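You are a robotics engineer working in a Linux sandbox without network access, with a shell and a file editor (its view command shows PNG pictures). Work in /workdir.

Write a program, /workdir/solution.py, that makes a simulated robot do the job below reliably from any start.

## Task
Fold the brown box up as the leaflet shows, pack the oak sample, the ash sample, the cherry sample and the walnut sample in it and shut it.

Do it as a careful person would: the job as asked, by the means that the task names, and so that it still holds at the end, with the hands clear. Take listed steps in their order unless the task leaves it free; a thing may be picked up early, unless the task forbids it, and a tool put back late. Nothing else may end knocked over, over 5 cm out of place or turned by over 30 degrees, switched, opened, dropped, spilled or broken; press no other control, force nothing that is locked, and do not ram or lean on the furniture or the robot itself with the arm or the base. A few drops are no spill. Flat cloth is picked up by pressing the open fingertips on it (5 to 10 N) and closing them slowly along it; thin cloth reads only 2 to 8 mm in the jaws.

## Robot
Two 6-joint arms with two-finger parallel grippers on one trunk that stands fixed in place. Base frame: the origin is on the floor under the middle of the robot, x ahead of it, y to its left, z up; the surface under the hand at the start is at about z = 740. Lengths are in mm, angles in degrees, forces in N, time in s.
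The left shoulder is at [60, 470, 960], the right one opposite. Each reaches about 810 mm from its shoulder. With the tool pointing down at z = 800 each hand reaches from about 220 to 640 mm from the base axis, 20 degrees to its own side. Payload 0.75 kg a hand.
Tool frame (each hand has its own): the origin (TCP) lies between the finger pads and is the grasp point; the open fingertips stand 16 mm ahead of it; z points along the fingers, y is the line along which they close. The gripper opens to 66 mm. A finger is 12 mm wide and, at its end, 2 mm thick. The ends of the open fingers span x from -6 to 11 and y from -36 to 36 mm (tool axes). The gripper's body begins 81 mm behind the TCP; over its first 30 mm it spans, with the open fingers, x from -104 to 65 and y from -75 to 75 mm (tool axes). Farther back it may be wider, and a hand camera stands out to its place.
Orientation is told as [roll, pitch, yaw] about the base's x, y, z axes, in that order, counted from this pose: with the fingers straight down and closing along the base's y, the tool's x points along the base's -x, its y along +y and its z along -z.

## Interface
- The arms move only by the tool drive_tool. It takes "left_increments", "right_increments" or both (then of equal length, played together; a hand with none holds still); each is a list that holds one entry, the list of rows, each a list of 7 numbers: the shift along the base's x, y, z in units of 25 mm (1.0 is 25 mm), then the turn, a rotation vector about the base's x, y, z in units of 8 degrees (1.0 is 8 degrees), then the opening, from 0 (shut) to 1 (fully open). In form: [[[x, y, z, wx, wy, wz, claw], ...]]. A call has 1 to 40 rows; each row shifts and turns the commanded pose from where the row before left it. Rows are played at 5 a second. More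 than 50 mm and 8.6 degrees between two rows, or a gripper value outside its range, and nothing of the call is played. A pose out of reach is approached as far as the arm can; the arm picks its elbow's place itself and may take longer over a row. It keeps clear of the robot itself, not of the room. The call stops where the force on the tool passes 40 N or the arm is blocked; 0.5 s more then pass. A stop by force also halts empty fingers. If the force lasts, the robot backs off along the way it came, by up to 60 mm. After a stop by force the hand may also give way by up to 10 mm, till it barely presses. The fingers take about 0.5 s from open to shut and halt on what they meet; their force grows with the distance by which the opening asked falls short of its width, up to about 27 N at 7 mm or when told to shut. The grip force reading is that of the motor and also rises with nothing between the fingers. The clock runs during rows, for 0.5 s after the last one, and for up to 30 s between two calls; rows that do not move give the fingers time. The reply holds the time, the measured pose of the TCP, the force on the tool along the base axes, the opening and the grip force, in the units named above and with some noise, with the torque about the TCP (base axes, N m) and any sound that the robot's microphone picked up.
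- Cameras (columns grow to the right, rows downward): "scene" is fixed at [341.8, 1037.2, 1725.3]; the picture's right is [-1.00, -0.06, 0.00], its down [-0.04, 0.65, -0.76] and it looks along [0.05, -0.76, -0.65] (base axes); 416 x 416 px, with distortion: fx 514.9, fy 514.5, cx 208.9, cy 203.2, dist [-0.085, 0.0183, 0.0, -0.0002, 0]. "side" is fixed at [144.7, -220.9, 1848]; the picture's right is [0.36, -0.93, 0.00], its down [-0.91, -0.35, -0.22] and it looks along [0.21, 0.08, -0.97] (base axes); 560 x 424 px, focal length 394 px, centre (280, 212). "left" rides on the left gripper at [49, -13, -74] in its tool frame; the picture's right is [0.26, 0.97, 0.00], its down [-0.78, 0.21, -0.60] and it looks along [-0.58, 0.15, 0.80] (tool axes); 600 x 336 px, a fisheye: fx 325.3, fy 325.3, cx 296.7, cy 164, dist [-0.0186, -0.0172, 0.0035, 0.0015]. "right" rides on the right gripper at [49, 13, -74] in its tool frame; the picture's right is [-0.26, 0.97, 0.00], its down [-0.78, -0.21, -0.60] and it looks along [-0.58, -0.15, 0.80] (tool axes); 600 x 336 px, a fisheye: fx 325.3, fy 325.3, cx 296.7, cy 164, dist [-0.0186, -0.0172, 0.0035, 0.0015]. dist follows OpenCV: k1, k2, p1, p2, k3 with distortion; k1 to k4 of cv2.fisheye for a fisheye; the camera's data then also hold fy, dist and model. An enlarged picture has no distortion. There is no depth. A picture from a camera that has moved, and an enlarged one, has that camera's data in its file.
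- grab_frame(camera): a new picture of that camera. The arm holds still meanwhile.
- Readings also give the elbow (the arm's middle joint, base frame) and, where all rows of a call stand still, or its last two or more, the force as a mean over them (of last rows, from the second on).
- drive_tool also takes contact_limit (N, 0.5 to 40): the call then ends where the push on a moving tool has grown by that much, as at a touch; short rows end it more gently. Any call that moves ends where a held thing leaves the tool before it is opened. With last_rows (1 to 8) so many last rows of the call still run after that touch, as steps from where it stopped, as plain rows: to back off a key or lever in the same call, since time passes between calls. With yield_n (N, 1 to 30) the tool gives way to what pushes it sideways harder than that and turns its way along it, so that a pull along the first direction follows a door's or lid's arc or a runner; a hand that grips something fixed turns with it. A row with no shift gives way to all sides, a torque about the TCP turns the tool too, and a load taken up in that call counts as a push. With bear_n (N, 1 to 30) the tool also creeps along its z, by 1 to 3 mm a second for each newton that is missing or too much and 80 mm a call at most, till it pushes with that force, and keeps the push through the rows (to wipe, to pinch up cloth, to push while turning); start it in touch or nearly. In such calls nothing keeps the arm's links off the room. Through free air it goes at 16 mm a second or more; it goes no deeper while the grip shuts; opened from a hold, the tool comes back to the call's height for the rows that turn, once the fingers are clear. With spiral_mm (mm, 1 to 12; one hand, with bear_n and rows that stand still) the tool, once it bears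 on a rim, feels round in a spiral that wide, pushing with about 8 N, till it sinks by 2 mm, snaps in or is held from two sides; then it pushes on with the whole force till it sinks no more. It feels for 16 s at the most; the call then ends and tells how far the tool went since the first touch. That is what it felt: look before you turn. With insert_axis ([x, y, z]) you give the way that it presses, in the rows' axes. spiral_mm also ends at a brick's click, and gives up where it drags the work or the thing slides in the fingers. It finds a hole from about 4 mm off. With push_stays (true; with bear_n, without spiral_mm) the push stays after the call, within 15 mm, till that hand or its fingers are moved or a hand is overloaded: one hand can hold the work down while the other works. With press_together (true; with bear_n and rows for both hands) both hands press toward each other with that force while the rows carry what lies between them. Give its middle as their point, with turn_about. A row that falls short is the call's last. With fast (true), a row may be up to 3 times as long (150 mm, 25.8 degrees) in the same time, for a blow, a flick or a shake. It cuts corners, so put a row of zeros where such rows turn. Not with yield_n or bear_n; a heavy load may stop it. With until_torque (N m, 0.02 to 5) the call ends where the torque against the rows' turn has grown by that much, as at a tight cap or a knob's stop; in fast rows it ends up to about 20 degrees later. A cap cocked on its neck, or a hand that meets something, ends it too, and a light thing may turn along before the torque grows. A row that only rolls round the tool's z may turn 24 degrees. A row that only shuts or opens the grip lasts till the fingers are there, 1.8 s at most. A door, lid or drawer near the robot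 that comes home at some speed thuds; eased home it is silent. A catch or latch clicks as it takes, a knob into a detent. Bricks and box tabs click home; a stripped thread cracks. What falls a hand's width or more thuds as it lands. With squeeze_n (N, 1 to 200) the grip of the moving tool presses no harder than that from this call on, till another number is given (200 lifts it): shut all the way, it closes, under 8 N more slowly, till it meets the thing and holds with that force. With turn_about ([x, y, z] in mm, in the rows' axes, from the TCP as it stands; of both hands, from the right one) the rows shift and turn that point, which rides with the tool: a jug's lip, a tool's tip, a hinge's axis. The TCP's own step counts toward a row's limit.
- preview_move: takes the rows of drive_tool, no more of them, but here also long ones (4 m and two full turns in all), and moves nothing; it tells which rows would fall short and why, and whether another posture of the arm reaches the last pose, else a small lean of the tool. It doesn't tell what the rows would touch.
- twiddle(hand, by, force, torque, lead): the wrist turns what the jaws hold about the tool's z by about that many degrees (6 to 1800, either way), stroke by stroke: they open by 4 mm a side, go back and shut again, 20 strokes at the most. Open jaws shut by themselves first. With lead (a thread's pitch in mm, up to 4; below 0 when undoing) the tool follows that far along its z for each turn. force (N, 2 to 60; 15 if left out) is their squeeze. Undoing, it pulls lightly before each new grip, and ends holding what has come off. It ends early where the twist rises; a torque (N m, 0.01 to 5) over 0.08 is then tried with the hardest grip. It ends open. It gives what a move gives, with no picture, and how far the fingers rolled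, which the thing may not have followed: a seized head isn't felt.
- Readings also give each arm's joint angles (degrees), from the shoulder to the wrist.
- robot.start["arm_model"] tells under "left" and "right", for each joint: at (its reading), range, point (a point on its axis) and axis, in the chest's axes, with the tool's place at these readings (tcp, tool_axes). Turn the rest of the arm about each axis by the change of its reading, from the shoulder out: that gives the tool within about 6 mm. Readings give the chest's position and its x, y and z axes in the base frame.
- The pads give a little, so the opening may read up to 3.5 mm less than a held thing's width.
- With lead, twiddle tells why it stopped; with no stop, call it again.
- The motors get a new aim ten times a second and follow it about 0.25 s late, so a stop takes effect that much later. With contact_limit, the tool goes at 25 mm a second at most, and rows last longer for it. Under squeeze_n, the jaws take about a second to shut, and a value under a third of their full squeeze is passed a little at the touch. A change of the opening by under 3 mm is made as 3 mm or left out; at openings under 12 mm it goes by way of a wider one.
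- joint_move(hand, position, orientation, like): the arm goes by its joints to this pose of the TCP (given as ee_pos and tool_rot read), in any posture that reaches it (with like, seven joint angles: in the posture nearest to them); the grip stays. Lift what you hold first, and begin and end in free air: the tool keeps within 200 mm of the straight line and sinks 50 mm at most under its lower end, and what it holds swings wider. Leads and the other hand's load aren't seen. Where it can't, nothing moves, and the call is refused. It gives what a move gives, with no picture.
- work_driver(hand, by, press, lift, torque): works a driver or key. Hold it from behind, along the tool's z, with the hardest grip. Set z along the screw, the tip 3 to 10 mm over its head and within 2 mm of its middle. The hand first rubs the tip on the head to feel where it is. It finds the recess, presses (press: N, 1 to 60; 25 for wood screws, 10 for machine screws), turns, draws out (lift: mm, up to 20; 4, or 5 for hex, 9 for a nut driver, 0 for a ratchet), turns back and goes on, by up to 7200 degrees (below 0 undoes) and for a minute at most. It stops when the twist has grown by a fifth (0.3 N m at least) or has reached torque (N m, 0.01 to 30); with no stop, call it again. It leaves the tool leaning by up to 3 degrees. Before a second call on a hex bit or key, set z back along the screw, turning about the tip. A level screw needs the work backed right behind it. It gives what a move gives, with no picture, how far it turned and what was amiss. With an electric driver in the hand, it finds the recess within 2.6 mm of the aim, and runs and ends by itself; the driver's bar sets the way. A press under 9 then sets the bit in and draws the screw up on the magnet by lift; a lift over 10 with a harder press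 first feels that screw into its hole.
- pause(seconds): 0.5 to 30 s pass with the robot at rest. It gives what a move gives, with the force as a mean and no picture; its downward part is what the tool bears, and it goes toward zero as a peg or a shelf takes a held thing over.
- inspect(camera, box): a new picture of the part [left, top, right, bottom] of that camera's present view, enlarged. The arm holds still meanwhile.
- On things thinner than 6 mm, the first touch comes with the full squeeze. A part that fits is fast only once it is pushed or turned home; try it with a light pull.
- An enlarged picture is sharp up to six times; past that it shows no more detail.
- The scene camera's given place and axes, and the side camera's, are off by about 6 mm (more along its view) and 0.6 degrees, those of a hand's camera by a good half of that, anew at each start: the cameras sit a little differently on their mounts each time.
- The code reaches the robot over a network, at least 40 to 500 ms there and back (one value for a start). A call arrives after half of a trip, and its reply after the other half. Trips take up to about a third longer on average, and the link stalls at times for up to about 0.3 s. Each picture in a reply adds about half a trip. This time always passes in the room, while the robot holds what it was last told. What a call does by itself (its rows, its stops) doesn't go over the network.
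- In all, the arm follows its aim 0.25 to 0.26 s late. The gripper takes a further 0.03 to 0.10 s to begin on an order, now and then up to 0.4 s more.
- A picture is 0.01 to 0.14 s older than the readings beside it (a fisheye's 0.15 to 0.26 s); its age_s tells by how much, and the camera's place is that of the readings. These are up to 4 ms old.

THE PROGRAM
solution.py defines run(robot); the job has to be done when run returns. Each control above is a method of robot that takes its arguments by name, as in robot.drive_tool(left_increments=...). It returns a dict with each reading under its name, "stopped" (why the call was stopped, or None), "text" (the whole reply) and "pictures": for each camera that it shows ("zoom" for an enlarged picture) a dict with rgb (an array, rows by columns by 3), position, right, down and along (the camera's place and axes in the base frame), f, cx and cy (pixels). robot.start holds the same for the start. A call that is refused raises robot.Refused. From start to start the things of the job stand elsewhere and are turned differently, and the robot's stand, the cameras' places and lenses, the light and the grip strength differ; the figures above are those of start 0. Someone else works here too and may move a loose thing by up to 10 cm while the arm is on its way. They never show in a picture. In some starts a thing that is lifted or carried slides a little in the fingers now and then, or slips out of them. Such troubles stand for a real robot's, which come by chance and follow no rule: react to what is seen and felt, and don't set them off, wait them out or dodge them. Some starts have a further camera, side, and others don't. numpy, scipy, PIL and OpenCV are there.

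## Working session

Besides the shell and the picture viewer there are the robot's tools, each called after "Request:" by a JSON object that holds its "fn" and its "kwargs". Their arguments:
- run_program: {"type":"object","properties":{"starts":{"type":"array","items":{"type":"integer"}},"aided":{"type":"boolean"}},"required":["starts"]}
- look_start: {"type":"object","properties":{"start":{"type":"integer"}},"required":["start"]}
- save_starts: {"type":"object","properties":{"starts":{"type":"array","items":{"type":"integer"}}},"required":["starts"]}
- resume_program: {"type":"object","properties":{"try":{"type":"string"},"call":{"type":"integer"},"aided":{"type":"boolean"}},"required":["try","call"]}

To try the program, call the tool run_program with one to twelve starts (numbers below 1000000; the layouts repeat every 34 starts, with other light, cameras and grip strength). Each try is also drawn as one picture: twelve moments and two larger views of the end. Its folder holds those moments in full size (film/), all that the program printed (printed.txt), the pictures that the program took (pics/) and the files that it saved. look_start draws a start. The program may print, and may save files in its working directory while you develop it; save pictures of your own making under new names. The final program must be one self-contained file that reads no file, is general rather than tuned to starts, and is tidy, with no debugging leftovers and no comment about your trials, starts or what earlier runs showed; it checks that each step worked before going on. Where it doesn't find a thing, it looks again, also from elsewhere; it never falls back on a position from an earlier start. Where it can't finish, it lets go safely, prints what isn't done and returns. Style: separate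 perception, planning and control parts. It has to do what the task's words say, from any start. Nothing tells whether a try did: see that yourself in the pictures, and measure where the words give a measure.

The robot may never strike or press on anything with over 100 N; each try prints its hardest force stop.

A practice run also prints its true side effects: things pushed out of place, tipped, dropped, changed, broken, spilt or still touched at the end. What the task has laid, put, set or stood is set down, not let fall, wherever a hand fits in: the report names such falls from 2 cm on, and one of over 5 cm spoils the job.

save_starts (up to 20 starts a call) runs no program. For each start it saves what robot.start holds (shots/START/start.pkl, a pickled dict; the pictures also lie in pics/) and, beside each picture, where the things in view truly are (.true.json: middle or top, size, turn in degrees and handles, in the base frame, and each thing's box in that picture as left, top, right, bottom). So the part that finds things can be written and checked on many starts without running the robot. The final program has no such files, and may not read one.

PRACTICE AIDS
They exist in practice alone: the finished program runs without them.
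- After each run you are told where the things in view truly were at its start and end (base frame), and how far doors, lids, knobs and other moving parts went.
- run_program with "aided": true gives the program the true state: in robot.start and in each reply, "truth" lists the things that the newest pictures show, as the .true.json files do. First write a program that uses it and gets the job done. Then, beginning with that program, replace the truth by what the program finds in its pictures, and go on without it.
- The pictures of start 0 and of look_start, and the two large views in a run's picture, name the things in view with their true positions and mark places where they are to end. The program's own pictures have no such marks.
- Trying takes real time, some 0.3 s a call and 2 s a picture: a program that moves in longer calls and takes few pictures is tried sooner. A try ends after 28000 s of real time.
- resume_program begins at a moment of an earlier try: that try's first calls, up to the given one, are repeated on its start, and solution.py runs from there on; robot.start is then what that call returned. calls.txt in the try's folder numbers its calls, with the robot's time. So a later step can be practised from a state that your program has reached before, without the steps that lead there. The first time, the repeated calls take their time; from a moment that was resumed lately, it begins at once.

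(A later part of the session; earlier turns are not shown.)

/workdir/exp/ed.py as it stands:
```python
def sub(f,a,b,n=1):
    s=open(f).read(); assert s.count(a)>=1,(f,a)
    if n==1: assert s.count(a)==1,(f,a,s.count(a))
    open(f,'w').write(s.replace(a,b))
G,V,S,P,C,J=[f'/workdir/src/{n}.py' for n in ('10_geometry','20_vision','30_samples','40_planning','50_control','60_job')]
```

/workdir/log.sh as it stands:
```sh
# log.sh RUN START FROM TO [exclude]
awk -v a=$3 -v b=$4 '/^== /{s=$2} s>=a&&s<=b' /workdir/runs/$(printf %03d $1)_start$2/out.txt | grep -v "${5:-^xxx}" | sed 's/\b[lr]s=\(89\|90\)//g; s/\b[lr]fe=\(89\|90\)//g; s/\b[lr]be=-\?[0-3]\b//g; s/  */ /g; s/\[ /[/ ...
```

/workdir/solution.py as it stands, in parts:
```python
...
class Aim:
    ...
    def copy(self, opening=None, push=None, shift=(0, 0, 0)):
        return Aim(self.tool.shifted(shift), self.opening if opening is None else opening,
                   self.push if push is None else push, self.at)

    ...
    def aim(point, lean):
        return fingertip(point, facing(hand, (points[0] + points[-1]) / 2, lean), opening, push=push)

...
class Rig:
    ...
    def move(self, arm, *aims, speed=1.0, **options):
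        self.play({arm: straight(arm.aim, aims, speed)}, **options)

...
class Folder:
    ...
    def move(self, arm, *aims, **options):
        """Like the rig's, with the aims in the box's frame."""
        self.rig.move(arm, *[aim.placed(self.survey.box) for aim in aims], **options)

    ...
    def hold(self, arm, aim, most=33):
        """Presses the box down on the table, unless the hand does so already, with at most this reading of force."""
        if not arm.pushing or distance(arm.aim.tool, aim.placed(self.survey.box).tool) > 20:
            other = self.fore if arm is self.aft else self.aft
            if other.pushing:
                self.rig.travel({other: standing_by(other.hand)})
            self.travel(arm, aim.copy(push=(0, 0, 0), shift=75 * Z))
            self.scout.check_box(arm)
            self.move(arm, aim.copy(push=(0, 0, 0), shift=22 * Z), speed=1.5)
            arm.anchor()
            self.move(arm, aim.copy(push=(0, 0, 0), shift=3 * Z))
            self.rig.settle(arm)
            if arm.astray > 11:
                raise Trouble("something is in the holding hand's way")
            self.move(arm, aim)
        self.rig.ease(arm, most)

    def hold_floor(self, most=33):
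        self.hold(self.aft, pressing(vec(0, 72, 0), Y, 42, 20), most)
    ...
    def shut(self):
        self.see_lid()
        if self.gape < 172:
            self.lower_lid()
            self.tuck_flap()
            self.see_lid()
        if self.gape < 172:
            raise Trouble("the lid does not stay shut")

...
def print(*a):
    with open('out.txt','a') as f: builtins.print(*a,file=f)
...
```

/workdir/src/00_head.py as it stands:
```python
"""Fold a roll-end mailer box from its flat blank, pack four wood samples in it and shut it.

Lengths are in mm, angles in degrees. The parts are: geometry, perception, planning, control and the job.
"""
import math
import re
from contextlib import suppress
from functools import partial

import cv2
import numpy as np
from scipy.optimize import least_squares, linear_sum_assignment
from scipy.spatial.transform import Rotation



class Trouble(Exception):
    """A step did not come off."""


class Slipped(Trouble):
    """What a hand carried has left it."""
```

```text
truly, at the start (base frame, mm): brown box middle [364.0, -130.0, 741.0], turned 2.0 degrees; oak sample middle [492.0, 322.0, 750.0], turned 173.0 degrees; brown box inside top [364.0, -128.0, 743.0], turned 2.0 degrees; ash sample middle [328.0, -609.0, 750.0], turned -107.0 degrees; cherry sample middle [625.0, 69.0, 750.0], turned -129.0 degrees; walnut sample middle [361.0, -402.0, 750.0], turned -53.0 degrees; brown box inner wall middle [368.0, -303.0, 741.0], turned to 0.0 degrees (shut 90.0, open 0.0); brown box wall top middle [368.0, -275.0, 741.0], turned to -0.0 degrees (shut 90.0, open 0.0); brown box front wall middle [367.0, -246.0, 741.0], turned to -0.0 degrees (shut 90.0, open 0.0); brown box left front ear middle [255.0, -250.0, 741.0],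 turned to -0.0 degrees (shut 90.0, open 0.0); brown box right front ear middle [478.0, -244.0, 741.0], turned to -0.0 degrees (shut 90.0, open 0.0); brown box left side middle [252.0, -133.0, 741.0], turned to 0.0 degrees (shut 90.0, open 0.0); brown box right side middle [475.0, -127.0, 741.0], turned to 0.0 degrees (shut 90.0, open 0.0); leaflet middle [693.0, -260.0, 873.0], turned -109.0 degrees; brown box back wall middle [361.0, -13.0, 741.0], turned to -0.0 degrees (shut 90.0, open 0.0); brown box left back ear middle [249.0, -16.0, 741.0], turned to 0.0 degrees (shut 90.0, open 0.0)
truly, at the end (base frame, mm): brown box middle [407.0, -67.0, 741.0], turned -3.0 degrees; brown box wall top middle [402.0, -156.0, 792.0], turned to 89.9 degrees (shut 90.0, open 0.0); brown box lid flap middle [403.0, -147.0, 770.0], turned to 86.8 degrees (shut 90.0, open 0.0); brown box front wall middle [402.0, -159.0, 767.0], turned to 89.4 degrees (shut 90.0, open 0.0); brown box inner wall middle [402.0, -152.0, 767.0], turned to 89.3 degrees (shut 90.0, open 0.0); brown box lid middle [407.0, -60.0, 791.0], turned to 92.9 degrees (shut 90.0, open 0.0); brown box right side middle [493.0, -71.0, 767.0], turned to 89.3 degrees (shut 90.0, open 0.0); brown box left side middle [320.0, -63.0, 767.0], turned to 89.3 degrees (shut 90.0, open 0.0); brown box back wall middle [411.0, 25.0, 767.0], turned to 87.6 degrees (shut 90.0, open 0.0); leaflet middle [693.0, -260.0, 873.0], turned -109.0 degrees
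truly, parts that move: brown box inner wall turns from 90 (shut) to 0 (open) degrees: 0 at the start, -1.4 to 111 on the way, 89.3 at the end; brown box wall top turns from 90 (shut) to 0 (open) degrees: -0 at the start, -0 to 111.1 on the way, 89.9 at the end; brown box front wall turns from 90 (shut) to 0 (open) degrees: -0 at the start, -0.2 to 90.5 on the way, 89.4 at the end; brown box left front ear turns from 90 (shut) to 0 (open) degrees: -0 at the start, -37.9 to 137.8 on the way, 89.6 at the end; brown box right front ear turns from 90 (shut) to 0 (open) degrees: -0 at the start, -36.9 to 152 on the way, 89.6 at the end; brown box left side turns from 90 (shut) to 0 (open) degrees: 0 at the start, 0 to 149.2 on the way, 89.3 at the end; brown box right side turns from 90 (shut) to 0 (open) degrees: 0 at the start, 0 to 149 on the way, 89.3 at the end; brown box back wall turns from 90 (shut) to 0 (open) degrees: -0 at the start, -0.7 to 90.5 on the way, 87.6 at the end

start 23588: the program ran to its end; ended at 1088 s after 479 calls; force stops 0; side effects: none; picture: runs/086_start23588/film.png
truly, at the start (base frame, mm): brown box middle [336.0, -14.0, 741.0], turned 28.0 degrees; oak sample middle [389.0, 420.0, 750.0], turned -113.0 degrees; brown box inside top [336.0, -12.0, 743.0], turned 28.0 degrees; ash sample middle [401.0, -345.0, 750.0], turned 4.0 degrees; cherry sample middle [426.0, 293.0, 750.0], turned -124.0 degrees; walnut sample middle [609.0, -286.0, 750.0], turned -19.0 degrees; brown box left front ear middle [294.0, -170.0, 741.0], turned to -0.0 degrees (shut 90.0, open 0.0); brown box front wall middle [392.0, -117.0, 741.0], turned to -0.0 degrees (shut 90.0, open 0.0); brown box wall top middle [405.0,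 -142.0, 741.0], turned to -0.0 degrees (shut 90.0, open 0.0); brown box inner wall middle [418.0, -166.0, 741.0], turned to 0.0 degrees (shut 90.0, open 0.0); brown box left side middle [238.0, -67.0, 741.0], turned to 0.0 degrees (shut 90.0, open 0.0); brown box right back ear middle [379.0, 141.0, 741.0], turned to 0.0 degrees (shut 90.0, open 0.0); brown box right lid wing middle [316.0, 238.0, 741.0], turned to 0.0 degrees (shut 90.0, open 0.0); brown box right front ear middle [490.0, -65.0, 741.0], turned to -0.0 degrees (shut 90.0, open 0.0); brown box back wall middle [281.0, 89.0, 741.0], turned to -0.0 degrees (shut 90.0, open 0.0); brown box lid middle [228.0, 187.0, 741.0], turned to 0.0 degrees (shut 90.0, open 0.0)
truly, at the end (base frame, mm): brown box wall top middle [398.0, -150.0, 792.0], turned to 90.2 degrees (shut 90.0, open 0.0); brown box lid flap middle [398.0, -142.0, 769.0], turned to 86.6 degrees (shut 90.0, open 0.0); brown box front wall middle [398.0, -154.0, 767.0], turned to 89.4 degrees (shut 90.0, open 0.0); brown box inner wall middle [398.0, -147.0, 767.0], turned to 88.9 degrees (shut 90.0, open 0.0); brown box lid middle [398.0, -55.0, 790.0], turned to 93.2 degrees (shut 90.0, open 0.0); brown box right lid wing middle [476.0, -58.0, 771.0], turned to 101.9 degrees (shut 90.0, open 0.0); brown box right side middle [485.0, -62.0, 767.0], turned to 89.4 degrees (shut 90.0, open 0.0); brown box left side middle [311.0, -61.0, 767.0], turned to 89.4 degrees (shut 90.0, open 0.0); brown box back wall middle [398.0, 31.0, 767.0], turned to 87.6 degrees (shut 90.0, open 0.0); leaflet middle [723.0, -13.0, 873.0], turned -85.0 degrees
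truly, parts that move: brown box left front ear turns from 90 (shut) to 0 (open) degrees: -0 at the start, -29 to 140.7 on the way, 89.6 at the end; brown box front wall turns from 90 (shut) to 0 (open) degrees: -0 at the start, -0.2 to 90.5 on the way, 89.4 at the end; brown box wall top turns from 90 (shut) to 0 (open) degrees: -0 at the start, -0 to 106.4 on the way, 90.2 at the end; brown box inner wall turns from 90 (shut) to 0 (open) degrees: 0 at the start, -0.1 to 109 on the way, 88.9 at the end; brown box left side turns from 90 (shut) to 0 (open) degrees: 0 at the start, 0 to 147.1 on the way, 89.4 at the end; brown box right back ear turns from 90 (shut) to 0 (open) degrees: 0 at the start, -32.1 to 151.5 on the way, 89.4 at the end; brown box right lid wing turns from 90 (shut) to 0 (open) degrees: 0 at the start, -0.1 to 172 on the way, 101.9 at the end; brown box right front ear turns from 90 (shut) to 0 (open) degrees: -0 at the start, -32.2 to 148.2 on the way, 89.6 at the end

start 866567: the program ran to its end; ended at 1268 s after 505 calls; force stops 0; side effects: none; picture: runs/086_start866567/film.png
truly, at the start (base frame, mm): brown box middle [366.0, -12.0, 741.0], turned -4.0 degrees; oak sample middle [249.0, 384.0, 750.0], turned 12.0 degrees; brown box inside top [366.0, -10.0, 743.0], turned -4.0 degrees; ash sample middle [355.0, -348.0, 750.0], turned 64.0 degrees; cherry sample middle [621.0, 335.0, 750.0], turned -127.0 degrees; walnut sample middle [545.0, -318.0, 750.0], turned -18.0 degrees; brown box wall top middle [355.0, -156.0, 741.0], turned to -0.0 degrees (shut 90.0, open 0.0); brown box inner wall middle [353.0, -184.0, 741.0], turned to 0.0 degrees (shut 90.0, open 0.0); brown box front wall middle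 [357.0, -128.0, 741.0], turned to -0.0 degrees (shut 90.0, open 0.0); brown box left front ear middle [246.0, -121.0, 741.0], turned to -0.0 degrees (shut 90.0, open 0.0); brown box left back ear middle [263.0, 113.0, 741.0], turned to 0.0 degrees (shut 90.0, open 0.0); brown box left side middle [255.0, -3.0, 741.0], turned to 0.0 degrees (shut 90.0, open 0.0); brown box right front ear middle [468.0, -137.0, 741.0], turned to -0.0 degrees (shut 90.0, open 0.0); brown box back wall middle [375.0, 105.0, 741.0], turned to -0.0 degrees (shut 90.0, open 0.0); brown box left lid wing middle [282.0, 227.0, 741.0], turned to 0.0 degrees (shut 90.0, open 0.0); brown box lid middle [383.0, 216.0, 741.0], turned to 0.0 degrees (shut 90.0, open 0.0)
truly, at the end (base frame, mm): brown box middle [397.0, -64.0, 741.0], turned 2.0 degrees; brown box wall top middle [401.0, -152.0, 792.0], turned to 89.4 degrees (shut 90.0, open 0.0); brown box lid flap middle [400.0, -144.0, 770.0], turned to 86.8 degrees (shut 90.0, open 0.0); brown box front wall middle [401.0, -156.0, 767.0], turned to 89.4 degrees (shut 90.0, open 0.0); brown box inner wall middle [400.0, -149.0, 767.0], turned to 89.8 degrees (shut 90.0, open 0.0); brown box lid middle [397.0, -57.0, 791.0], turned to 92.9 degrees (shut 90.0, open 0.0); brown box left lid wing middle [319.0, -63.0, 772.0], turned to 102.1 degrees (shut 90.0, open 0.0); brown box right side middle [484.0, -60.0, 767.0], turned to 89.3 degrees (shut 90.0, open 0.0); brown box left side middle [310.0, -68.0, 767.0], turned to 89.3 degrees (shut 90.0, open 0.0); brown box back wall middle [393.0, 29.0, 767.0], turned to 87.6 degrees (shut 90.0, open 0.0); leaflet middle [701.0, -22.0, 873.0], turned -93.0 degrees
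truly, parts that move: brown box wall top turns from 90 (shut) to 0 (open) degrees: -0 at the start, -0 to 106.6 on the way, 89.4 at the end; brown box inner wall turns from 90 (shut) to 0 (open) degrees: 0 at the start, -1.5 to 107 on the way, 89.8 at the end; brown box front wall turns from 90 (shut) to 0 (open) degrees: -0 at the start, -0.2 to 90.5 on the way, 89.4 at the end; brown box left front ear turns from 90 (shut) to 0 (open) degrees: -0 at the start, -23.2 to 139.8 on the way, 89.6 at the end; brown box left back ear turns from 90 (shut) to 0 (open) degrees: 0 at the start, -23.1 to 150.2 on the way, 89.4 at the end; brown box left side turns from 90 (shut) to 0 (open) degrees: 0 at the start, 0 to 144.5 on the way, 89.3 at the end; brown box right front ear turns from 90 (shut) to 0 (open) degrees: -0 at the start, -25.3 to 148.4 on the way, 89.6 at the end; brown box back wall turns from 90 (shut) to 0 (open) degrees: -0 at the start, -0.2 to 90.5 on the way, 87.6 at the end

start 87839: the program ran to its end; ended at 1230 s after 501 calls; force stops 1, the hardest at 44 N; side effects: none; picture: runs/086_start87839/film.png
truly, at the start (base frame, mm): brown box middle [338.0, -18.0, 741.0], turned 167.0 degrees; oak sample middle [486.0, 413.0, 750.0], turned 109.0 degrees; brown box inside top [337.0, -19.0, 743.0], turned 167.0 degrees; ash sample middle [461.0, -334.0, 750.0], turned -145.0 degrees; cherry sample middle [246.0, 212.0, 750.0], turned 1.0 degrees; walnut sample middle [447.0, -457.0, 750.0], turned 121.0 degrees; brown box front wall middle [363.0, 96.0, 741.0], turned to -0.0 degrees (shut 90.0, open 0.0); brown box wall top middle [370.0, 124.0, 741.0], turned to -0.0 degrees (shut 90.0, open 0.0); brown box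 inner wall middle [376.0, 151.0, 741.0], turned to 0.0 degrees (shut 90.0, open 0.0); brown box right front ear middle [255.0, 122.0, 741.0], turned to -0.0 degrees (shut 90.0, open 0.0); brown box left back ear middle [421.0, -156.0, 741.0], turned to 0.0 degrees (shut 90.0, open 0.0); brown box left lid wing middle [386.0, -266.0, 741.0], turned to 0.0 degrees (shut 90.0, open 0.0); brown box back wall middle [312.0, -132.0, 741.0], turned to -0.0 degrees (shut 90.0, open 0.0); brown box lid middle [287.0, -240.0, 741.0], turned to 0.0 degrees (shut 90.0, open 0.0); brown box left front ear middle [472.0, 72.0, 741.0], turned to -0.0 degrees (shut 90.0, open 0.0); brown box right side middle [229.0, 7.0, 741.0], turned to 0.0 degrees (shut 90.0, open 0.0)
truly, at the end (base frame, mm): brown box middle [388.0, 74.0, 741.0], turned 178.0 degrees; brown box wall top middle [390.0, 162.0, 792.0], turned to 89.6 degrees (shut 90.0, open 0.0); brown box lid flap middle [390.0, 154.0, 768.0], turned to 86.4 degrees (shut 90.0, open 0.0); brown box front wall middle [390.0, 166.0, 767.0], turned to 89.4 degrees (shut 90.0, open 0.0); brown box inner wall middle [390.0, 158.0, 767.0], turned to 89.6 degrees (shut 90.0, open 0.0); brown box lid middle [388.0, 67.0, 790.0], turned to 93.4 degrees (shut 90.0, open 0.0); brown box left lid wing middle [466.0, 68.0, 771.0], turned to 102.3 degrees (shut 90.0, open 0.0); brown box right lid wing middle [310.0, 72.0, 771.0], turned to 102.1 degrees (shut 90.0, open 0.0); brown box left side middle [475.0, 71.0, 767.0], turned to 89.4 degrees (shut 90.0, open 0.0); brown box right side middle [301.0, 76.0, 767.0], turned to 89.4 degrees (shut 90.0, open 0.0); brown box back wall middle [385.0, -19.0, 767.0], turned to 87.6 degrees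 (shut 90.0, open 0.0); leaflet middle [725.0, -31.0, 873.0], turned -98.0 degrees
truly, parts that move: brown box front wall turns from 90 (shut) to 0 (open) degrees: -0 at the start, -0.3 to 90.6 on the way, 89.4 at the end; brown box wall top turns from 90 (shut) to 0 (open) degrees: -0 at the start, -0 to 109.7 on the way, 89.6 at the end; brown box inner wall turns from 90 (shut) to 0 (open) degrees: 0 at the start, 0 to 108 on the way, 89.6 at the end; brown box right front ear turns from 90 (shut) to 0 (open) degrees: -0 at the start, -27.9 to 143.2 on the way, 89.6 at the end; brown box left back ear turns from 90 (shut) to 0 (open) degrees: 0 at the start, -37.2 to 159.9 on the way, 89.5 at the end; brown box left lid wing turns from 90 (shut) to 0 (open) degrees: 0 at the start, 0 to 172 on the way, 102.3 at the end; brown box back wall turns from 90 (shut) to 0 (open) degrees: -0 at the start, -0.3 to 90.5 on the way, 87.6 at the end; brown box lid turns from 90 (shut) to 0 (open) degrees: 0 at the start, -0.9 to 93.4 on the way, 93.4 at the end

start 798688: the program ran to its end; ended at 976 s after 481 calls; force stops 0; side effects: none; picture: runs/086_start798688/film.png
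truly, at the start (base frame, mm): brown box middle [392.0, 13.0, 741.0], turned 17.0 degrees; oak sample middle [385.0, 514.0, 750.0], turned 37.0 degrees; brown box inside top [392.0, 15.0, 743.0], turned 17.0 degrees; ash sample middle [534.0, -277.0, 750.0], turned -180.0 degrees; cherry sample middle [556.0, 391.0, 750.0], turned -18.0 degrees; walnut sample middle [650.0, -356.0, 750.0], turned -76.0 degrees; brown box wall top middle [434.0, -126.0, 741.0], turned to -0.0 degrees (shut 90.0, open 0.0); brown box front wall middle [426.0, -98.0, 741.0], turned to -0.0 degrees (shut 90.0, open 0.0); brown box inner wall middle [442.0, -152.0, 741.0], turned to 0.0 degrees (shut 90.0, open 0.0); brown box left front ear middle [320.0, -131.0, 741.0], turned to -0.0 degrees (shut 90.0, open 0.0); brown box right front ear middle [533.0, -67.0, 741.0], turned to -0.0 degrees (shut 90.0, open 0.0); brown box left side middle [286.0, -19.0, 741.0], turned to 0.0 degrees (shut 90.0, open 0.0); brown box right lid wing middle [423.0, 264.0, 741.0], turned to 0.0 degrees (shut 90.0, open 0.0); brown box lid middle [326.0, 232.0, 741.0], turned to 0.0 degrees (shut 90.0, open 0.0); brown box right side middle [499.0, 46.0, 741.0], turned to 0.0 degrees (shut 90.0, open 0.0); brown box right back ear middle [466.0, 157.0, 741.0], turned to 0.0 degrees (shut 90.0, open 0.0)
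truly, at the end (base frame, mm): brown box middle [403.0, -68.0, 741.0], turned 1.0 degrees; brown box inside top [403.0, -66.0, 743.0], turned 1.0 degrees; brown box wall top middle [405.0, -156.0, 792.0], turned to 90.3 degrees (shut 90.0, open 0.0); brown box front wall middle [405.0, -160.0, 767.0], turned to 89.4 degrees (shut 90.0, open 0.0); brown box inner wall middle [405.0, -153.0, 767.0], turned to 88.9 degrees (shut 90.0, open 0.0); brown box lid flap middle [405.0, -148.0, 765.0], turned to 85.6 degrees (shut 90.0, open 0.0); brown box lid middle [403.0, -61.0, 789.0], turned to 94.2 degrees (shut 90.0, open 0.0); brown box left lid wing middle [325.0, -65.0, 769.0], turned to 99.4 degrees (shut 90.0, open 0.0); brown box right lid wing middle [482.0, -62.0, 769.0], turned to 101.4 degrees (shut 90.0, open 0.0); brown box left side middle [317.0, -70.0, 767.0], turned to 89.6 degrees (shut 90.0, open 0.0); brown box right side middle [490.0, -66.0, 767.0], turned to 89.6 degrees (shut 90.0, open 0.0); brown box back wall middle [402.0, 25.0, 767.0], turned to 87.6 degrees (shut 90.0, open 0.0); leaflet middle [775.0, -21.0, 873.0], turned -87.0 degrees
truly, parts that move: brown box wall top turns from 90 (shut) to 0 (open) degrees: -0 at the start, -0 to 112.1 on the way, 90.3 at the end; brown box front wall turns from 90 (shut) to 0 (open) degrees: -0 at the start, -0.2 to 90.5 on the way, 89.4 at the end; brown box inner wall turns from 90 (shut) to 0 (open) degrees: 0 at the start, -1.4 to 106.6 on the way, 88.9 at the end; brown box left front ear turns from 90 (shut) to 0 (open) degrees: -0 at the start, -28 to 143.6 on the way, 89.6 at the end; brown box right front ear turns from 90 (shut) to 0 (open) degrees: -0 at the start, -32.2 to 149.7 on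 the way, 89.6 at the end; brown box left side turns from 90 (shut) to 0 (open) degrees: 0 at the start, 0 to 146.9 on the way, 89.6 at the end; brown box right lid wing turns from 90 (shut) to 0 (open) degrees: 0 at the start, 0 to 172 on the way, 101.4 at the end; brown box lid turns from 90 (shut) to 0 (open) degrees: 0 at the start, -1.8 to 94.2 on the way, 94.2 at the end

start 569754: the program ran to its end; ended at 998 s after 473 calls; force stops 1, the hardest at 40 N; side effects: none; picture: runs/086_start569754/film.png
truly, at the start (base frame, mm): brown box middle [340.0, -103.0, 741.0], turned -12.0 degrees; oak sample middle [594.0, 124.0, 750.0], turned 124.0 degrees; brown box inside top [340.0, -101.0, 743.0], turned -12.0 degrees; ash sample middle [544.0, -293.0, 750.0], turned -76.0 degrees; cherry sample middle [605.0, 392.0, 750.0], turned -151.0 degrees; walnut sample middle [423.0, -435.0, 750.0], turned 93.0 degrees; brown box lid middle [386.0, 121.0, 741.0], turned to 0.0 degrees (shut 90.0, open 0.0); brown box back wall middle [363.0, 12.0, 741.0], turned to -0.0 degrees (shut 90.0, open 0.0); brown box left lid wing middle [287.0, 144.0, 741.0], turned to 0.0 degrees (shut 90.0, open 0.0); brown box left back ear middle [254.0, 33.0, 741.0], turned to 0.0 degrees (shut 90.0, open 0.0); brown box right lid wing middle [486.0, 104.0, 741.0], turned to 0.0 degrees (shut 90.0, open 0.0); brown box lid flap middle [407.0, 226.0, 741.0], turned to 0.0 degrees (shut 90.0, open 0.0); brown box right back ear middle [472.0, -11.0, 741.0], turned to 0.0 degrees (shut 90.0, open 0.0); brown box left side middle [231.0, -80.0, 741.0], turned to 0.0 degrees (shut 90.0, open 0.0); brown box wall top middle [311.0, -245.0, 741.0], turned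 to -0.0 degrees (shut 90.0, open 0.0); brown box front wall middle [316.0, -217.0, 741.0], turned to -0.0 degrees (shut 90.0, open 0.0)
truly, at the end (base frame, mm): brown box middle [414.0, -69.0, 741.0], turned -1.0 degrees; brown box wall top middle [411.0, -158.0, 792.0], turned to 90.1 degrees (shut 90.0, open 0.0); brown box lid flap middle [412.0, -149.0, 770.0], turned to 86.9 degrees (shut 90.0, open 0.0); brown box front wall middle [411.0, -161.0, 767.0], turned to 89.4 degrees (shut 90.0, open 0.0); brown box inner wall middle [411.0, -154.0, 767.0], turned to 89.1 degrees (shut 90.0, open 0.0); brown box lid middle [414.0, -62.0, 791.0], turned to 92.8 degrees (shut 90.0, open 0.0); brown box left lid wing middle [336.0, -63.0, 772.0], turned to 101.3 degrees (shut 90.0, open 0.0); brown box right side middle [500.0, -71.0, 767.0], turned to 89.3 degrees (shut 90.0, open 0.0); brown box left side middle [327.0, -67.0, 767.0], turned to 89.3 degrees (shut 90.0, open 0.0); brown box back wall middle [416.0, 24.0, 767.0], turned to 87.6 degrees (shut 90.0, open 0.0); leaflet middle [785.0, -51.0, 873.0], turned -93.0 degrees
truly, parts that move: brown box lid turns from 90 (shut) to 0 (open) degrees: 0 at the start, -1 to 92.8 on the way, 92.8 at the end; brown box back wall turns from 90 (shut) to 0 (open) degrees: -0 at the start, -0.3 to 90.5 on the way, 87.6 at the end; brown box left lid wing turns from 90 (shut) to 0 (open) degrees: 0 at the start, 0 to 172 on the way, 101.3 at the end; brown box left back ear turns from 90 (shut) to 0 (open) degrees: 0 at the start, -27.6 to 155 on the way, 89.4 at the end; brown box right lid wing turns from 90 (shut) to 0 (open) degrees: 0 at the start, 0 to 172 on the way, 101.8 at the end; brown box lid flap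 turns from 90 (shut) to 0 (open) degrees: 0 at the start, 0 to 108.3 on the way, 86.9 at the end; brown box right back ear turns from 90 (shut) to 0 (open) degrees: 0 at the start, -29.5 to 155.6 on the way, 89.4 at the end; brown box left side turns from 90 (shut) to 0 (open) degrees: 0 at the start, 0 to 146.2 on the way, 89.3 at the end
```

```bash
cd /workdir; for d in runs/086_*; do echo "--- $d"; grep -h "^PLAN\|^INJECT\|^While\|^Not done\|^The box is\|^STOP\|^The front\|^Only" $d/out.txt | grep -v "left the tool" | cut -c1-130; done
```

```text
--- runs/086_start23588
PLAN {'abort': [(22, 'tuck_flap<shut', 3)]}
INJECT abort (22, 'tuck_flap<shut', 3)
While shutting the box: injected.
--- runs/086_start363935
PLAN {'abort': [(22, 'tuck_flap<shut', 7)]}
INJECT abort (22, 'tuck_flap<shut', 7)
While shutting the box: injected.
--- runs/086_start44769
PLAN {'abort': [(22, 'tuck_flap<shut', 2)], 'off': [4]}
INJECT off
STOP stopped in row 3 (right hand): the force on the tool passed its limit at 40 N (the readings are from after the stop); the com
While raising the near side: stopped in row 3 (right hand): the force on the tool passed its limit at 40 N (the readings are from 
INJECT abort (22, 'tuck_flap<shut', 2)
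While shutting the box: injected.
--- runs/086_start569754
PLAN {'abort': [(22, 'tuck_flap<shut', 10)]}
STOP stopped in row 5 (left hand): the force on the tool passed its limit at 40 N (the readings are from after the stop); the comm
While raising the far side: stopped in row 5 (left hand): the force on the tool passed its limit at 40 N (the readings are from af
INJECT abort (22, 'tuck_flap<shut', 10)
While shutting the box: injected.
--- runs/086_start629882
PLAN {'move': [22], 'noside': 1}
INJECT move
While shutting the box: the lid does not stay shut.
--- runs/086_start798688
PLAN {'abort': [(22, 'tuck_flap<shut', 6)]}
INJECT abort (22, 'tuck_flap<shut', 6)
While shutting the box: injected.
--- runs/086_start838161
PLAN {'abort': [(22, 'lower_lid<shut', 1)], 'off': [12]}
INJECT off
STOP stopped in row 1 (left hand): the force on the tool passed its limit at 43 N (the readings are from after the stop); the comm
While folding the near wing: stopped in row 1 (left hand): the force on the tool passed its limit at 43 N (the readings are from a
INJECT abort (22, 'lower_lid<shut', 1)
While shutting the box: injected.
--- runs/086_start866567
PLAN {'abort': [(22, 'lower_lid<shut', 1)]}
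INJECT abort (22, 'lower_lid<shut', 1)
While shutting the box: injected.
--- runs/086_start876789
PLAN {'abort': [(22, 'swing<lower_lid', 2)]}
INJECT abort (22, 'swing<lower_lid', 2)
While shutting the box: injected.
--- runs/086_start87839
PLAN {'move': [22], 'off': [12]}
INJECT off
STOP stopped in row 1 (right hand): the force on the tool passed its limit at 44 N (the readings are from after the stop); the com
While folding the near wing: stopped in row 1 (right hand): the force on the tool passed its limit at 44 N (the readings are from 
INJECT move
While shutting the box: the box has moved.
--- runs/086_start892053
PLAN {'abort': [(22, 'tuck_flap<shut', 9)], 'noside': 1}
INJECT abort (22, 'tuck_flap<shut', 9)
While shutting the box: injected.
--- runs/086_start943564
PLAN {'abort': [(22, 'swing<lower_lid', 3)], 'off': [4]}
INJECT off
STOP stopped in row 2 (right hand): the force on the tool passed its limit at 42 N (the readings are from after the stop); the com
While raising the near side: stopped in row 2 (right hand): the force on the tool passed its limit at 42 N (the readings are from 
INJECT abort (22, 'swing<lower_lid', 3)
While shutting the box: injected.
```

```bash
cd /workdir; ./log.sh 86 892053 22 24 "missing\|seek" | cut -c1-150 | sed 's/wt=[0-9-]* //; s/iw=[0-9-]* //; s/fw=[0-9-]* //; s/rbe=[0-9-]* //; s/lbe=[0-9-]* //' | sed -n '14,75p'
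```

```text
826 lower_lid<shut L[-2 28 86] e[-2 -1 4] F[-3 3 5] w66 l=63 bw=90 lf=52 llw=101 rlw=102 B(-1,-5,0) 
831 tuck_flap<shut R[-2 -161 159] e[-2 -0 -0] F[-5 -4 -0] w51 l=64 bw=90 lf=52 llw=101 rlw=102 B(-1,-5,0) 
833 tuck_flap<shut R[2 -89 124] e[2 2 2] F[1 0 2] w51 lf=52 l=65 bw=90 llw=101 rlw=102 B(-1,-5,0) 
834 settle<tuck_flap R[0 -90 123] e[0 1 1] F[0 2 1] w51 lf=52 l=65 bw=90 llw=101 rlw=102 B(-1,-5,0) 
836 tuck_flap<shut R[2 -96 101] e[2 -3 -1] F[5 4 -1] w51 lf=58 l=68 bw=90 llw=101 rlw=102 B(-1,-4,0) 
837 withdraw<tuck_flap L[1 89 94] e[1 0 2] F[4 -4 -3] w66 lf=58 bw=90 l=68 B(-1,-4,0) 
841 tuck_flap<shut L[0 95 9] e[0 0 3] F[-5 4 2] w66 bw=90 lf=58 l=68 B(-1,-4,0) 
842 settle<tuck_flap L[0 96 7] e[0 1 1] F[-3 5 2] w66 bw=90 lf=58 l=68 B(-1,-4,0) 
843 tuck_flap<shut L[1 95 3] e[1 0 3] F[-3 5 23] w66 bw=90 lf=58 l=68 B(-1,-4,0) 
845 tuck_flap<shut R[-2 -80 80] e[-2 2 -1] F[1 -2 1] w51 bw=86 lf=88 l=76 B(-1,-1,0) 
846 tuck_flap<shut R[-1 -76 78] e[-1 0 1] F[-4 -7 2] w51 bw=86 lf=96 l=76 B(-1,-1,0) 
848 tuck_flap<shut R[-1 -74 67] e[-1 5 3] F[0 -3 3] w51 bw=86 lf=105 l=79 B(-1,-1,0) 
849 tuck_flap<shut R[-2 -79 62] e[-2 4 3] F[-3 -8 3] w51 bw=87 lf=97 l=83 B(-1,-1,0) 
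INJECT abort (22, 'tuck_flap<shut', 9)
While shutting the box: injected.
850 let_go<attempt R[0 -81 61] e[0 1 3] F[-3 -3 3] w51 bw=87 lf=92 l=84 B(1,-2,0) 
852 grip<let_go R[1 -82 61] e[1 0 2] F[-3 -3 2] w65 bw=87 lf=91 l=84 B(1,-2,0) 
853 lift<let_go R[-1 -85 85] e[-1 -3 -1] F[-0 -0 -3] w65 bw=87 lf=91 l=84 B(1,-2,0) 
854 let_go<attempt L[2 94 3] e[2 0 3] F[-3 6 6] w66 bw=87 lf=91 l=84 B(1,-2,0) 
855 grip<let_go L[2 94 3] e[2 0 3] F[-3 6 4] w66 bw=87 lf=91 l=84 B(1,-2,0) 
857 lift<let_go L[1 95 91] e[1 1 -2] F[0 -1 -3] w66 lf=91 bw=87 l=84 B(1,-3,0) 
862 stand_by<recover L[32 475 130] e[0 1 -0] F[5 -1 -2] w66 R[-6 -367 130] e[3 -3 0] F[-0 -0 2] w65 lf=91 l=84 llw=100 rlw=101 B(1,-
866 find_box<lay_out L[-45 264 163] e[-1 -2 -2] F[-2 2 -1] w66 R[-83 -177 279] e[-1 -0 -2] F[-2 -2 -1] w65 bw=87 lf=91 l=84 
 fitting [{'back': 88, 'lid': 84, 'flap': 88}, {'back': 88, 'lid': 84, 'flap': 88}] | bw=87 lf=91 l=84 llw=100 
 fitting [{'back': 88, 'lid': 84, 'flap': 88}, {'back': 88, 'lid': 84, 'flap': 88}] | bw=87 lf=91 l=84 llw=100 
 fitting [{'back': 88, 'lid': 84, 'flap': 88}, {'back': 88, 'lid': 84, 'flap': 88}] | bw=87 lf=91 l=84 llw=100 
 see left True [85. 268. 0.2 0.8] [394. -58.7 4. ] [2.5 -3.4 1.3] B(-1,1,-1)
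 see right True [94. 251. 0.1 1.8] [393.5 -57.4 4.1] [-0.6 1.2 0.1] B(-1,-1,-1)
877 stand_over<see_lid L[42 479 132] e[1 3 2] F[4 -1 -1] w66 lf=91 l=84 llw=100 rlw=101 B(-1,-1,-1) 
880 stand_over<see_lid R[1 -101 171] e[1 -0 2] F[-3 -3 0] w65 lf=91 l=84 rlw=101 llw=100 B(-1,-1,-1) 
 fitting [{'back': 88, 'lid': 84, 'flap': 88}, {'back': 88, 'lid': 84, 'flap': 88}] | lf=91 l=84 rlw=101 llw=100 
 see right True [135. 238. 0.2 1. ] [394.8 -56. 3.3] [1.3 1.5 -0.8] B(-2,-2,-0)
== 23 checking that its wings are in real 1040 oak[420, -7, 753]-87/0 ash[425, -89, 753]93/0 che[357, -8, 753]93/0 wal[363, -95, 753]-87/0
882 stand_over<see_lid L[32 473 130] e[-1 -2 -0] F[-1 -1 1] w66 lf=91 l=84 rlw=101 llw=100 B(-2,-2,-0) 
884 stand_over<see_lid R[-1 -101 170] e[-1 -0 1] F[-4 -5 -1] w65 lf=91 l=84 rlw=101 llw=100 B(-2,-2,-0) 
 fitting [{'back': 88, 'lid': 84, 'flap': 88}, {'back': 88, 'lid': 84, 'flap': 88}] | lf=91 l=84 rlw=101 llw=100 
 see right True [131. 228. 0.2 0.5] [394.8 -56. 3.2] [0. -0.1 -0.1] B(-2,-2,-0)
 fitting [{'wing+': 60}, {'wing+': 112}] | lf=91 l=84 rlw=101 llw=100 
 fitting [{'wing-': 60}, {'wing-': 112}] | lf=91 l=84 rlw=101 llw=100 
END real 1047 clock 884 lf=91 l=84 rlw=101 llw=100 oak[420, -7, 753]-87/0 ash[425, -89, 753]93/0 che[357, -8, 753]93/0 wal[363, -95,
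```

```bash
cd /workdir; for s in 569754 44769 838161 87839 943564; do echo "--- $s"; grep -B7 -A1 "^STOP.*40 N\|^STOP.*4[0-9] N" runs/086_start$s/out.txt | grep -v "see \|missing" | cut -c1-110; done; grep -h -B1 -A0 "^== 23" runs/0{77,84,85,86}_*/out.txt >/dev/null; for f in runs/0{73,77,84,85,86}_*/out.txt; do sed -n '/^== 22/,$p' $f | grep "fitting \[{'back" | tail -1 | sed "s/'flap': [0-9.]*//g; s/'back': 88, //g; s/|.* l=/ l=/" | cut -c1-50 | awk '{print $1,$2,$3,$4,$5,$6,$7}' ; done | sed 's/ l=.*//; s/|.*//' | sort | uniq -c
```

```text
--- 569754
141 hold<hold_floor L[3 72 81] e[3 -0 3] F[0 2 2] w50  B(5,1,0)  
143 hold<hold_floor L[-0 71 25] e[-0 -1 0] F[-1 1 3] w50  B(5,1,0)  
144 hold<hold_floor L[-2 71 8] e[-2 -1 2] F[-4 6 6] w50  B(6,-1,0)  
145 settle<hold L[-1 71 8] e[-1 -1 2] F[-5 5 6] w50  B(7,-2,0)  
146 settle<hold L[-1 70 8] e[-1 -2 2] F[-5 5 9] w50  B(7,-2,0)  
147 settle<hold L[-0 70 8] e[-0 -2 2] F[-3 3 10] w50  B(7,-2,0)  
STOP stopped in row 5 (left hand): the force on the tool passed its limit at 40 N (the readings are from after
149 hold<hold_floor L[0 65 12] e[0 0 0] F[-2 2 4] w50  B(8,-3,0)  
--- 44769
INJECT off
269 nip<fold_up R[-82 -55 8] e[-1 -0 1] F[-4 -3 2] w63 rbe=-15 rs=87 B(-13,2,-0)  
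271 nip<fold_up R[-80 -55 4] e[-7 -0 1] F[-15 -5 17] w66 rbe=-15 rs=87 B(-13,2,-0)  
272 nip<fold_up R[-79 -55 4] e[-6 -0 1] F[-15 -3 28] w66 rbe=-15 rs=87 lbe=1 B(-13,2,-0)  
278 grip<nip R[-86 -56 2] e[-12 -1 -1] F[-19 -3 28] w44 rbe=-15 rs=87 lbe=2 B(-10,4,1)  
STOP stopped in row 3 (right hand): the force on the tool passed its limit at 40 N (the readings are from afte
281 roll<nip R[-116 -56 2] e[-3 0 0] F[1 0 3] w45 rbe=-15 rs=87 lbe=1 B(-8,3,1)  
--- 838161
466 nip<fold_up L[-80 237 37] e[-6 1 -6] F[0 -1 1] w58 rbe=-16 lbe=-16 rlw=102 rs=89 ls=89 iw=91 B(8,-3,0)  
INJECT off
468 nip<fold_up L[-73 237 8] e[1 1 1] F[-5 5 5] w58 rbe=-16 lbe=-16 rlw=102 rs=89 ls=89 iw=91 B(-6,-3,0)  
469 nip<fold_up L[-72 237 6] e[-6 1 3] F[-19 8 26] w57 rbe=-16 lbe=-16 rlw=102 rs=89 ls=89 iw=91 B(-6,-3,0)  
470 nip<fold_up L[-73 237 6] e[-6 1 3] F[-16 3 30] w57 rbe=-16 lbe=-16 rlw=102 rs=89 ls=89 iw=91 B(-6,-3,0)  
STOP stopped in row 1 (left hand): the force on the tool passed its limit at 43 N (the readings are from after
472 grip<nip L[-102 237 6] e[1 -0 0] F[1 -0 2] w56 rbe=-16 lbe=-16 rlw=102 rs=89 ls=89 iw=91 B(-6,-3,0)  
--- 87839
INJECT off
554 nip<fold_up R[-72 239 6] e[2 3 -1] F[-3 4 2] w56 lbe=-17 rbe=-12 llw=103 ls=89 rs=89 iw=93 B(-22,-3,0)  
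555 settle<nip R[-73 237 7] e[1 1 0] F[-1 3 1] w56 lbe=-17 rbe=-12 llw=103 ls=89 rs=89 iw=93 B(-22,-3,0)  
557 nip<fold_up R[-71 236 5] e[-5 -0 2] F[-15 6 26] w59 lbe=-17 rbe=-12 llw=103 ls=89 rs=89 iw=93 B(-22,-3,0) 
559 nip<fold_up R[-71 236 5] e[-4 0 2] F[-14 4 30] w59 lbe=-17 rbe=-12 llw=103 ls=89 rs=89 iw=93 B(-22,-3,0)  
STOP stopped in row 1 (right hand): the force on the tool passed its limit at 44 N (the readings are from afte
563 grip<nip R[-102 236 4] e[-2 -1 0] F[-1 1 0] w50 lbe=-17 rbe=-12 llw=103 ls=89 rs=89 iw=93 B(-21,-3,0)  
--- 943564
INJECT off
168 nip<fold_up R[-81 -55 7] e[-1 0 -0] F[-3 -4 3] w63 rbe=-14 rs=87 B(-13,2,0)  
170 nip<fold_up R[-79 -54 6] e[-7 1 3] F[-16 -9 24] w65 rbe=-14 rs=87 B(-13,2,0)  
171 nip<fold_up R[-79 -55 5] e[-6 0 2] F[-14 -4 29] w65 rbe=-14 rs=87 B(-13,2,0)  
177 grip<nip R[-83 -55 4] e[-10 -0 1] F[-21 -5 33] w46 rbe=-14 rs=87 lbe=1 B(-9,3,1)  
STOP stopped in row 2 (right hand): the force on the tool passed its limit at 42 N (the readings are from afte
179 roll<nip R[-114 -54 4] e[-2 0 -0] F[-0 0 2] w46 rbe=-14 rs=87 lbe=1 B(-8,4,1)  
      1 fitting [{'back': 0, 'lid': 0, }, {'back':
      1 fitting [{'back': 32, 'lid': 0, }, {'back':
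      1 fitting [{'back': 4, 'lid': 0, }, {'back':
      1 fitting [{'back': 52, 'lid': 28, }, {'back':
      1 fitting [{'lid': 84, }, {'lid': 84, }]
     50 fitting [{'lid': 88, }, {'lid': 92, }]
```

```bash
cd /workdir; python3 - <<'E'
exec(open('exp/ed.py').read())
sub(J,'''                raise Trouble("something is in the holding hand's way")
            self.move(arm, aim)
''','''                raise Trouble("something is in the holding hand's way")
            self.move(arm, aim.copy(push=aim.push / 2))
            more = np.clip((36 - np.linalg.norm(arm.force)) / np.linalg.norm(aim.push), 0, 0.5)
            self.move(arm, aim.copy(push=(0.5 + more) * aim.push))
''')
sub(J,'''        if self.gape < 172:
''','''        if self.gape < 176:
''',2)
E
sed -i '/^from scipy.spatial.transform import Rotation$/{n;d}' src/00_head.py; sed -n 10,22p src/00_head.py
cat src/*.py > solution.py; python3 exp/unused.py; awk 'length>130' solution.py | wc -l; timeout 300 python3 exp/dry2.py 0 0-23 | grep -v gap | cut -c1-160; cp -r src src_bak_run87
python3 - <<'E'
import random,glob
random.seed(87)
used={int(d.split('start')[1]) for d in glob.glob('/workdir/runs/*_start*')}
L=list(range(34)); random.shuffle(L)
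S=[34*random.randrange(300,29000)+l for l in L+L[:2]]
assert not used&set(S)
print(S[:12]);print(S[12:24]);print(S[24:]); print(L)
E
```

```text
import cv2
import numpy as np
from scipy.optimize import least_squares, linear_sum_assignment
from scipy.spatial.transform import Rotation


class Trouble(Exception):
    """A step did not come off."""


class Slipped(Trouble):
    """What a hand carried has left it."""
unused run
undefined set()
1995 lines; over 130: []
0
layout 0
   moved [('oak', array([440., 340.]), array([456., 372.])), ('ash', array([ 272., -340.]), array([ 273., -390.]))]
   time 863
[371583, 737425, 838107, 743288, 512495, 240623, 770059, 396903, 946527, 227717, 938518, 673578]
[758427, 545015, 918018, 652486, 654889, 338982, 49910, 345436, 127126, 328791, 938947, 392759]
[849552, 27630, 710787, 659552, 303902, 537428, 673208, 919196, 71548, 77733, 604517, 964001]
[31, 33, 7, 14, 13, 5, 27, 21, 1, 19, 16, 4, 23, 29, 18, 26, 15, 2, 32, 30, 0, 11, 3, 25, 28, 22, 17, 20, 10, 24, 8, 6, 12, 9]
```

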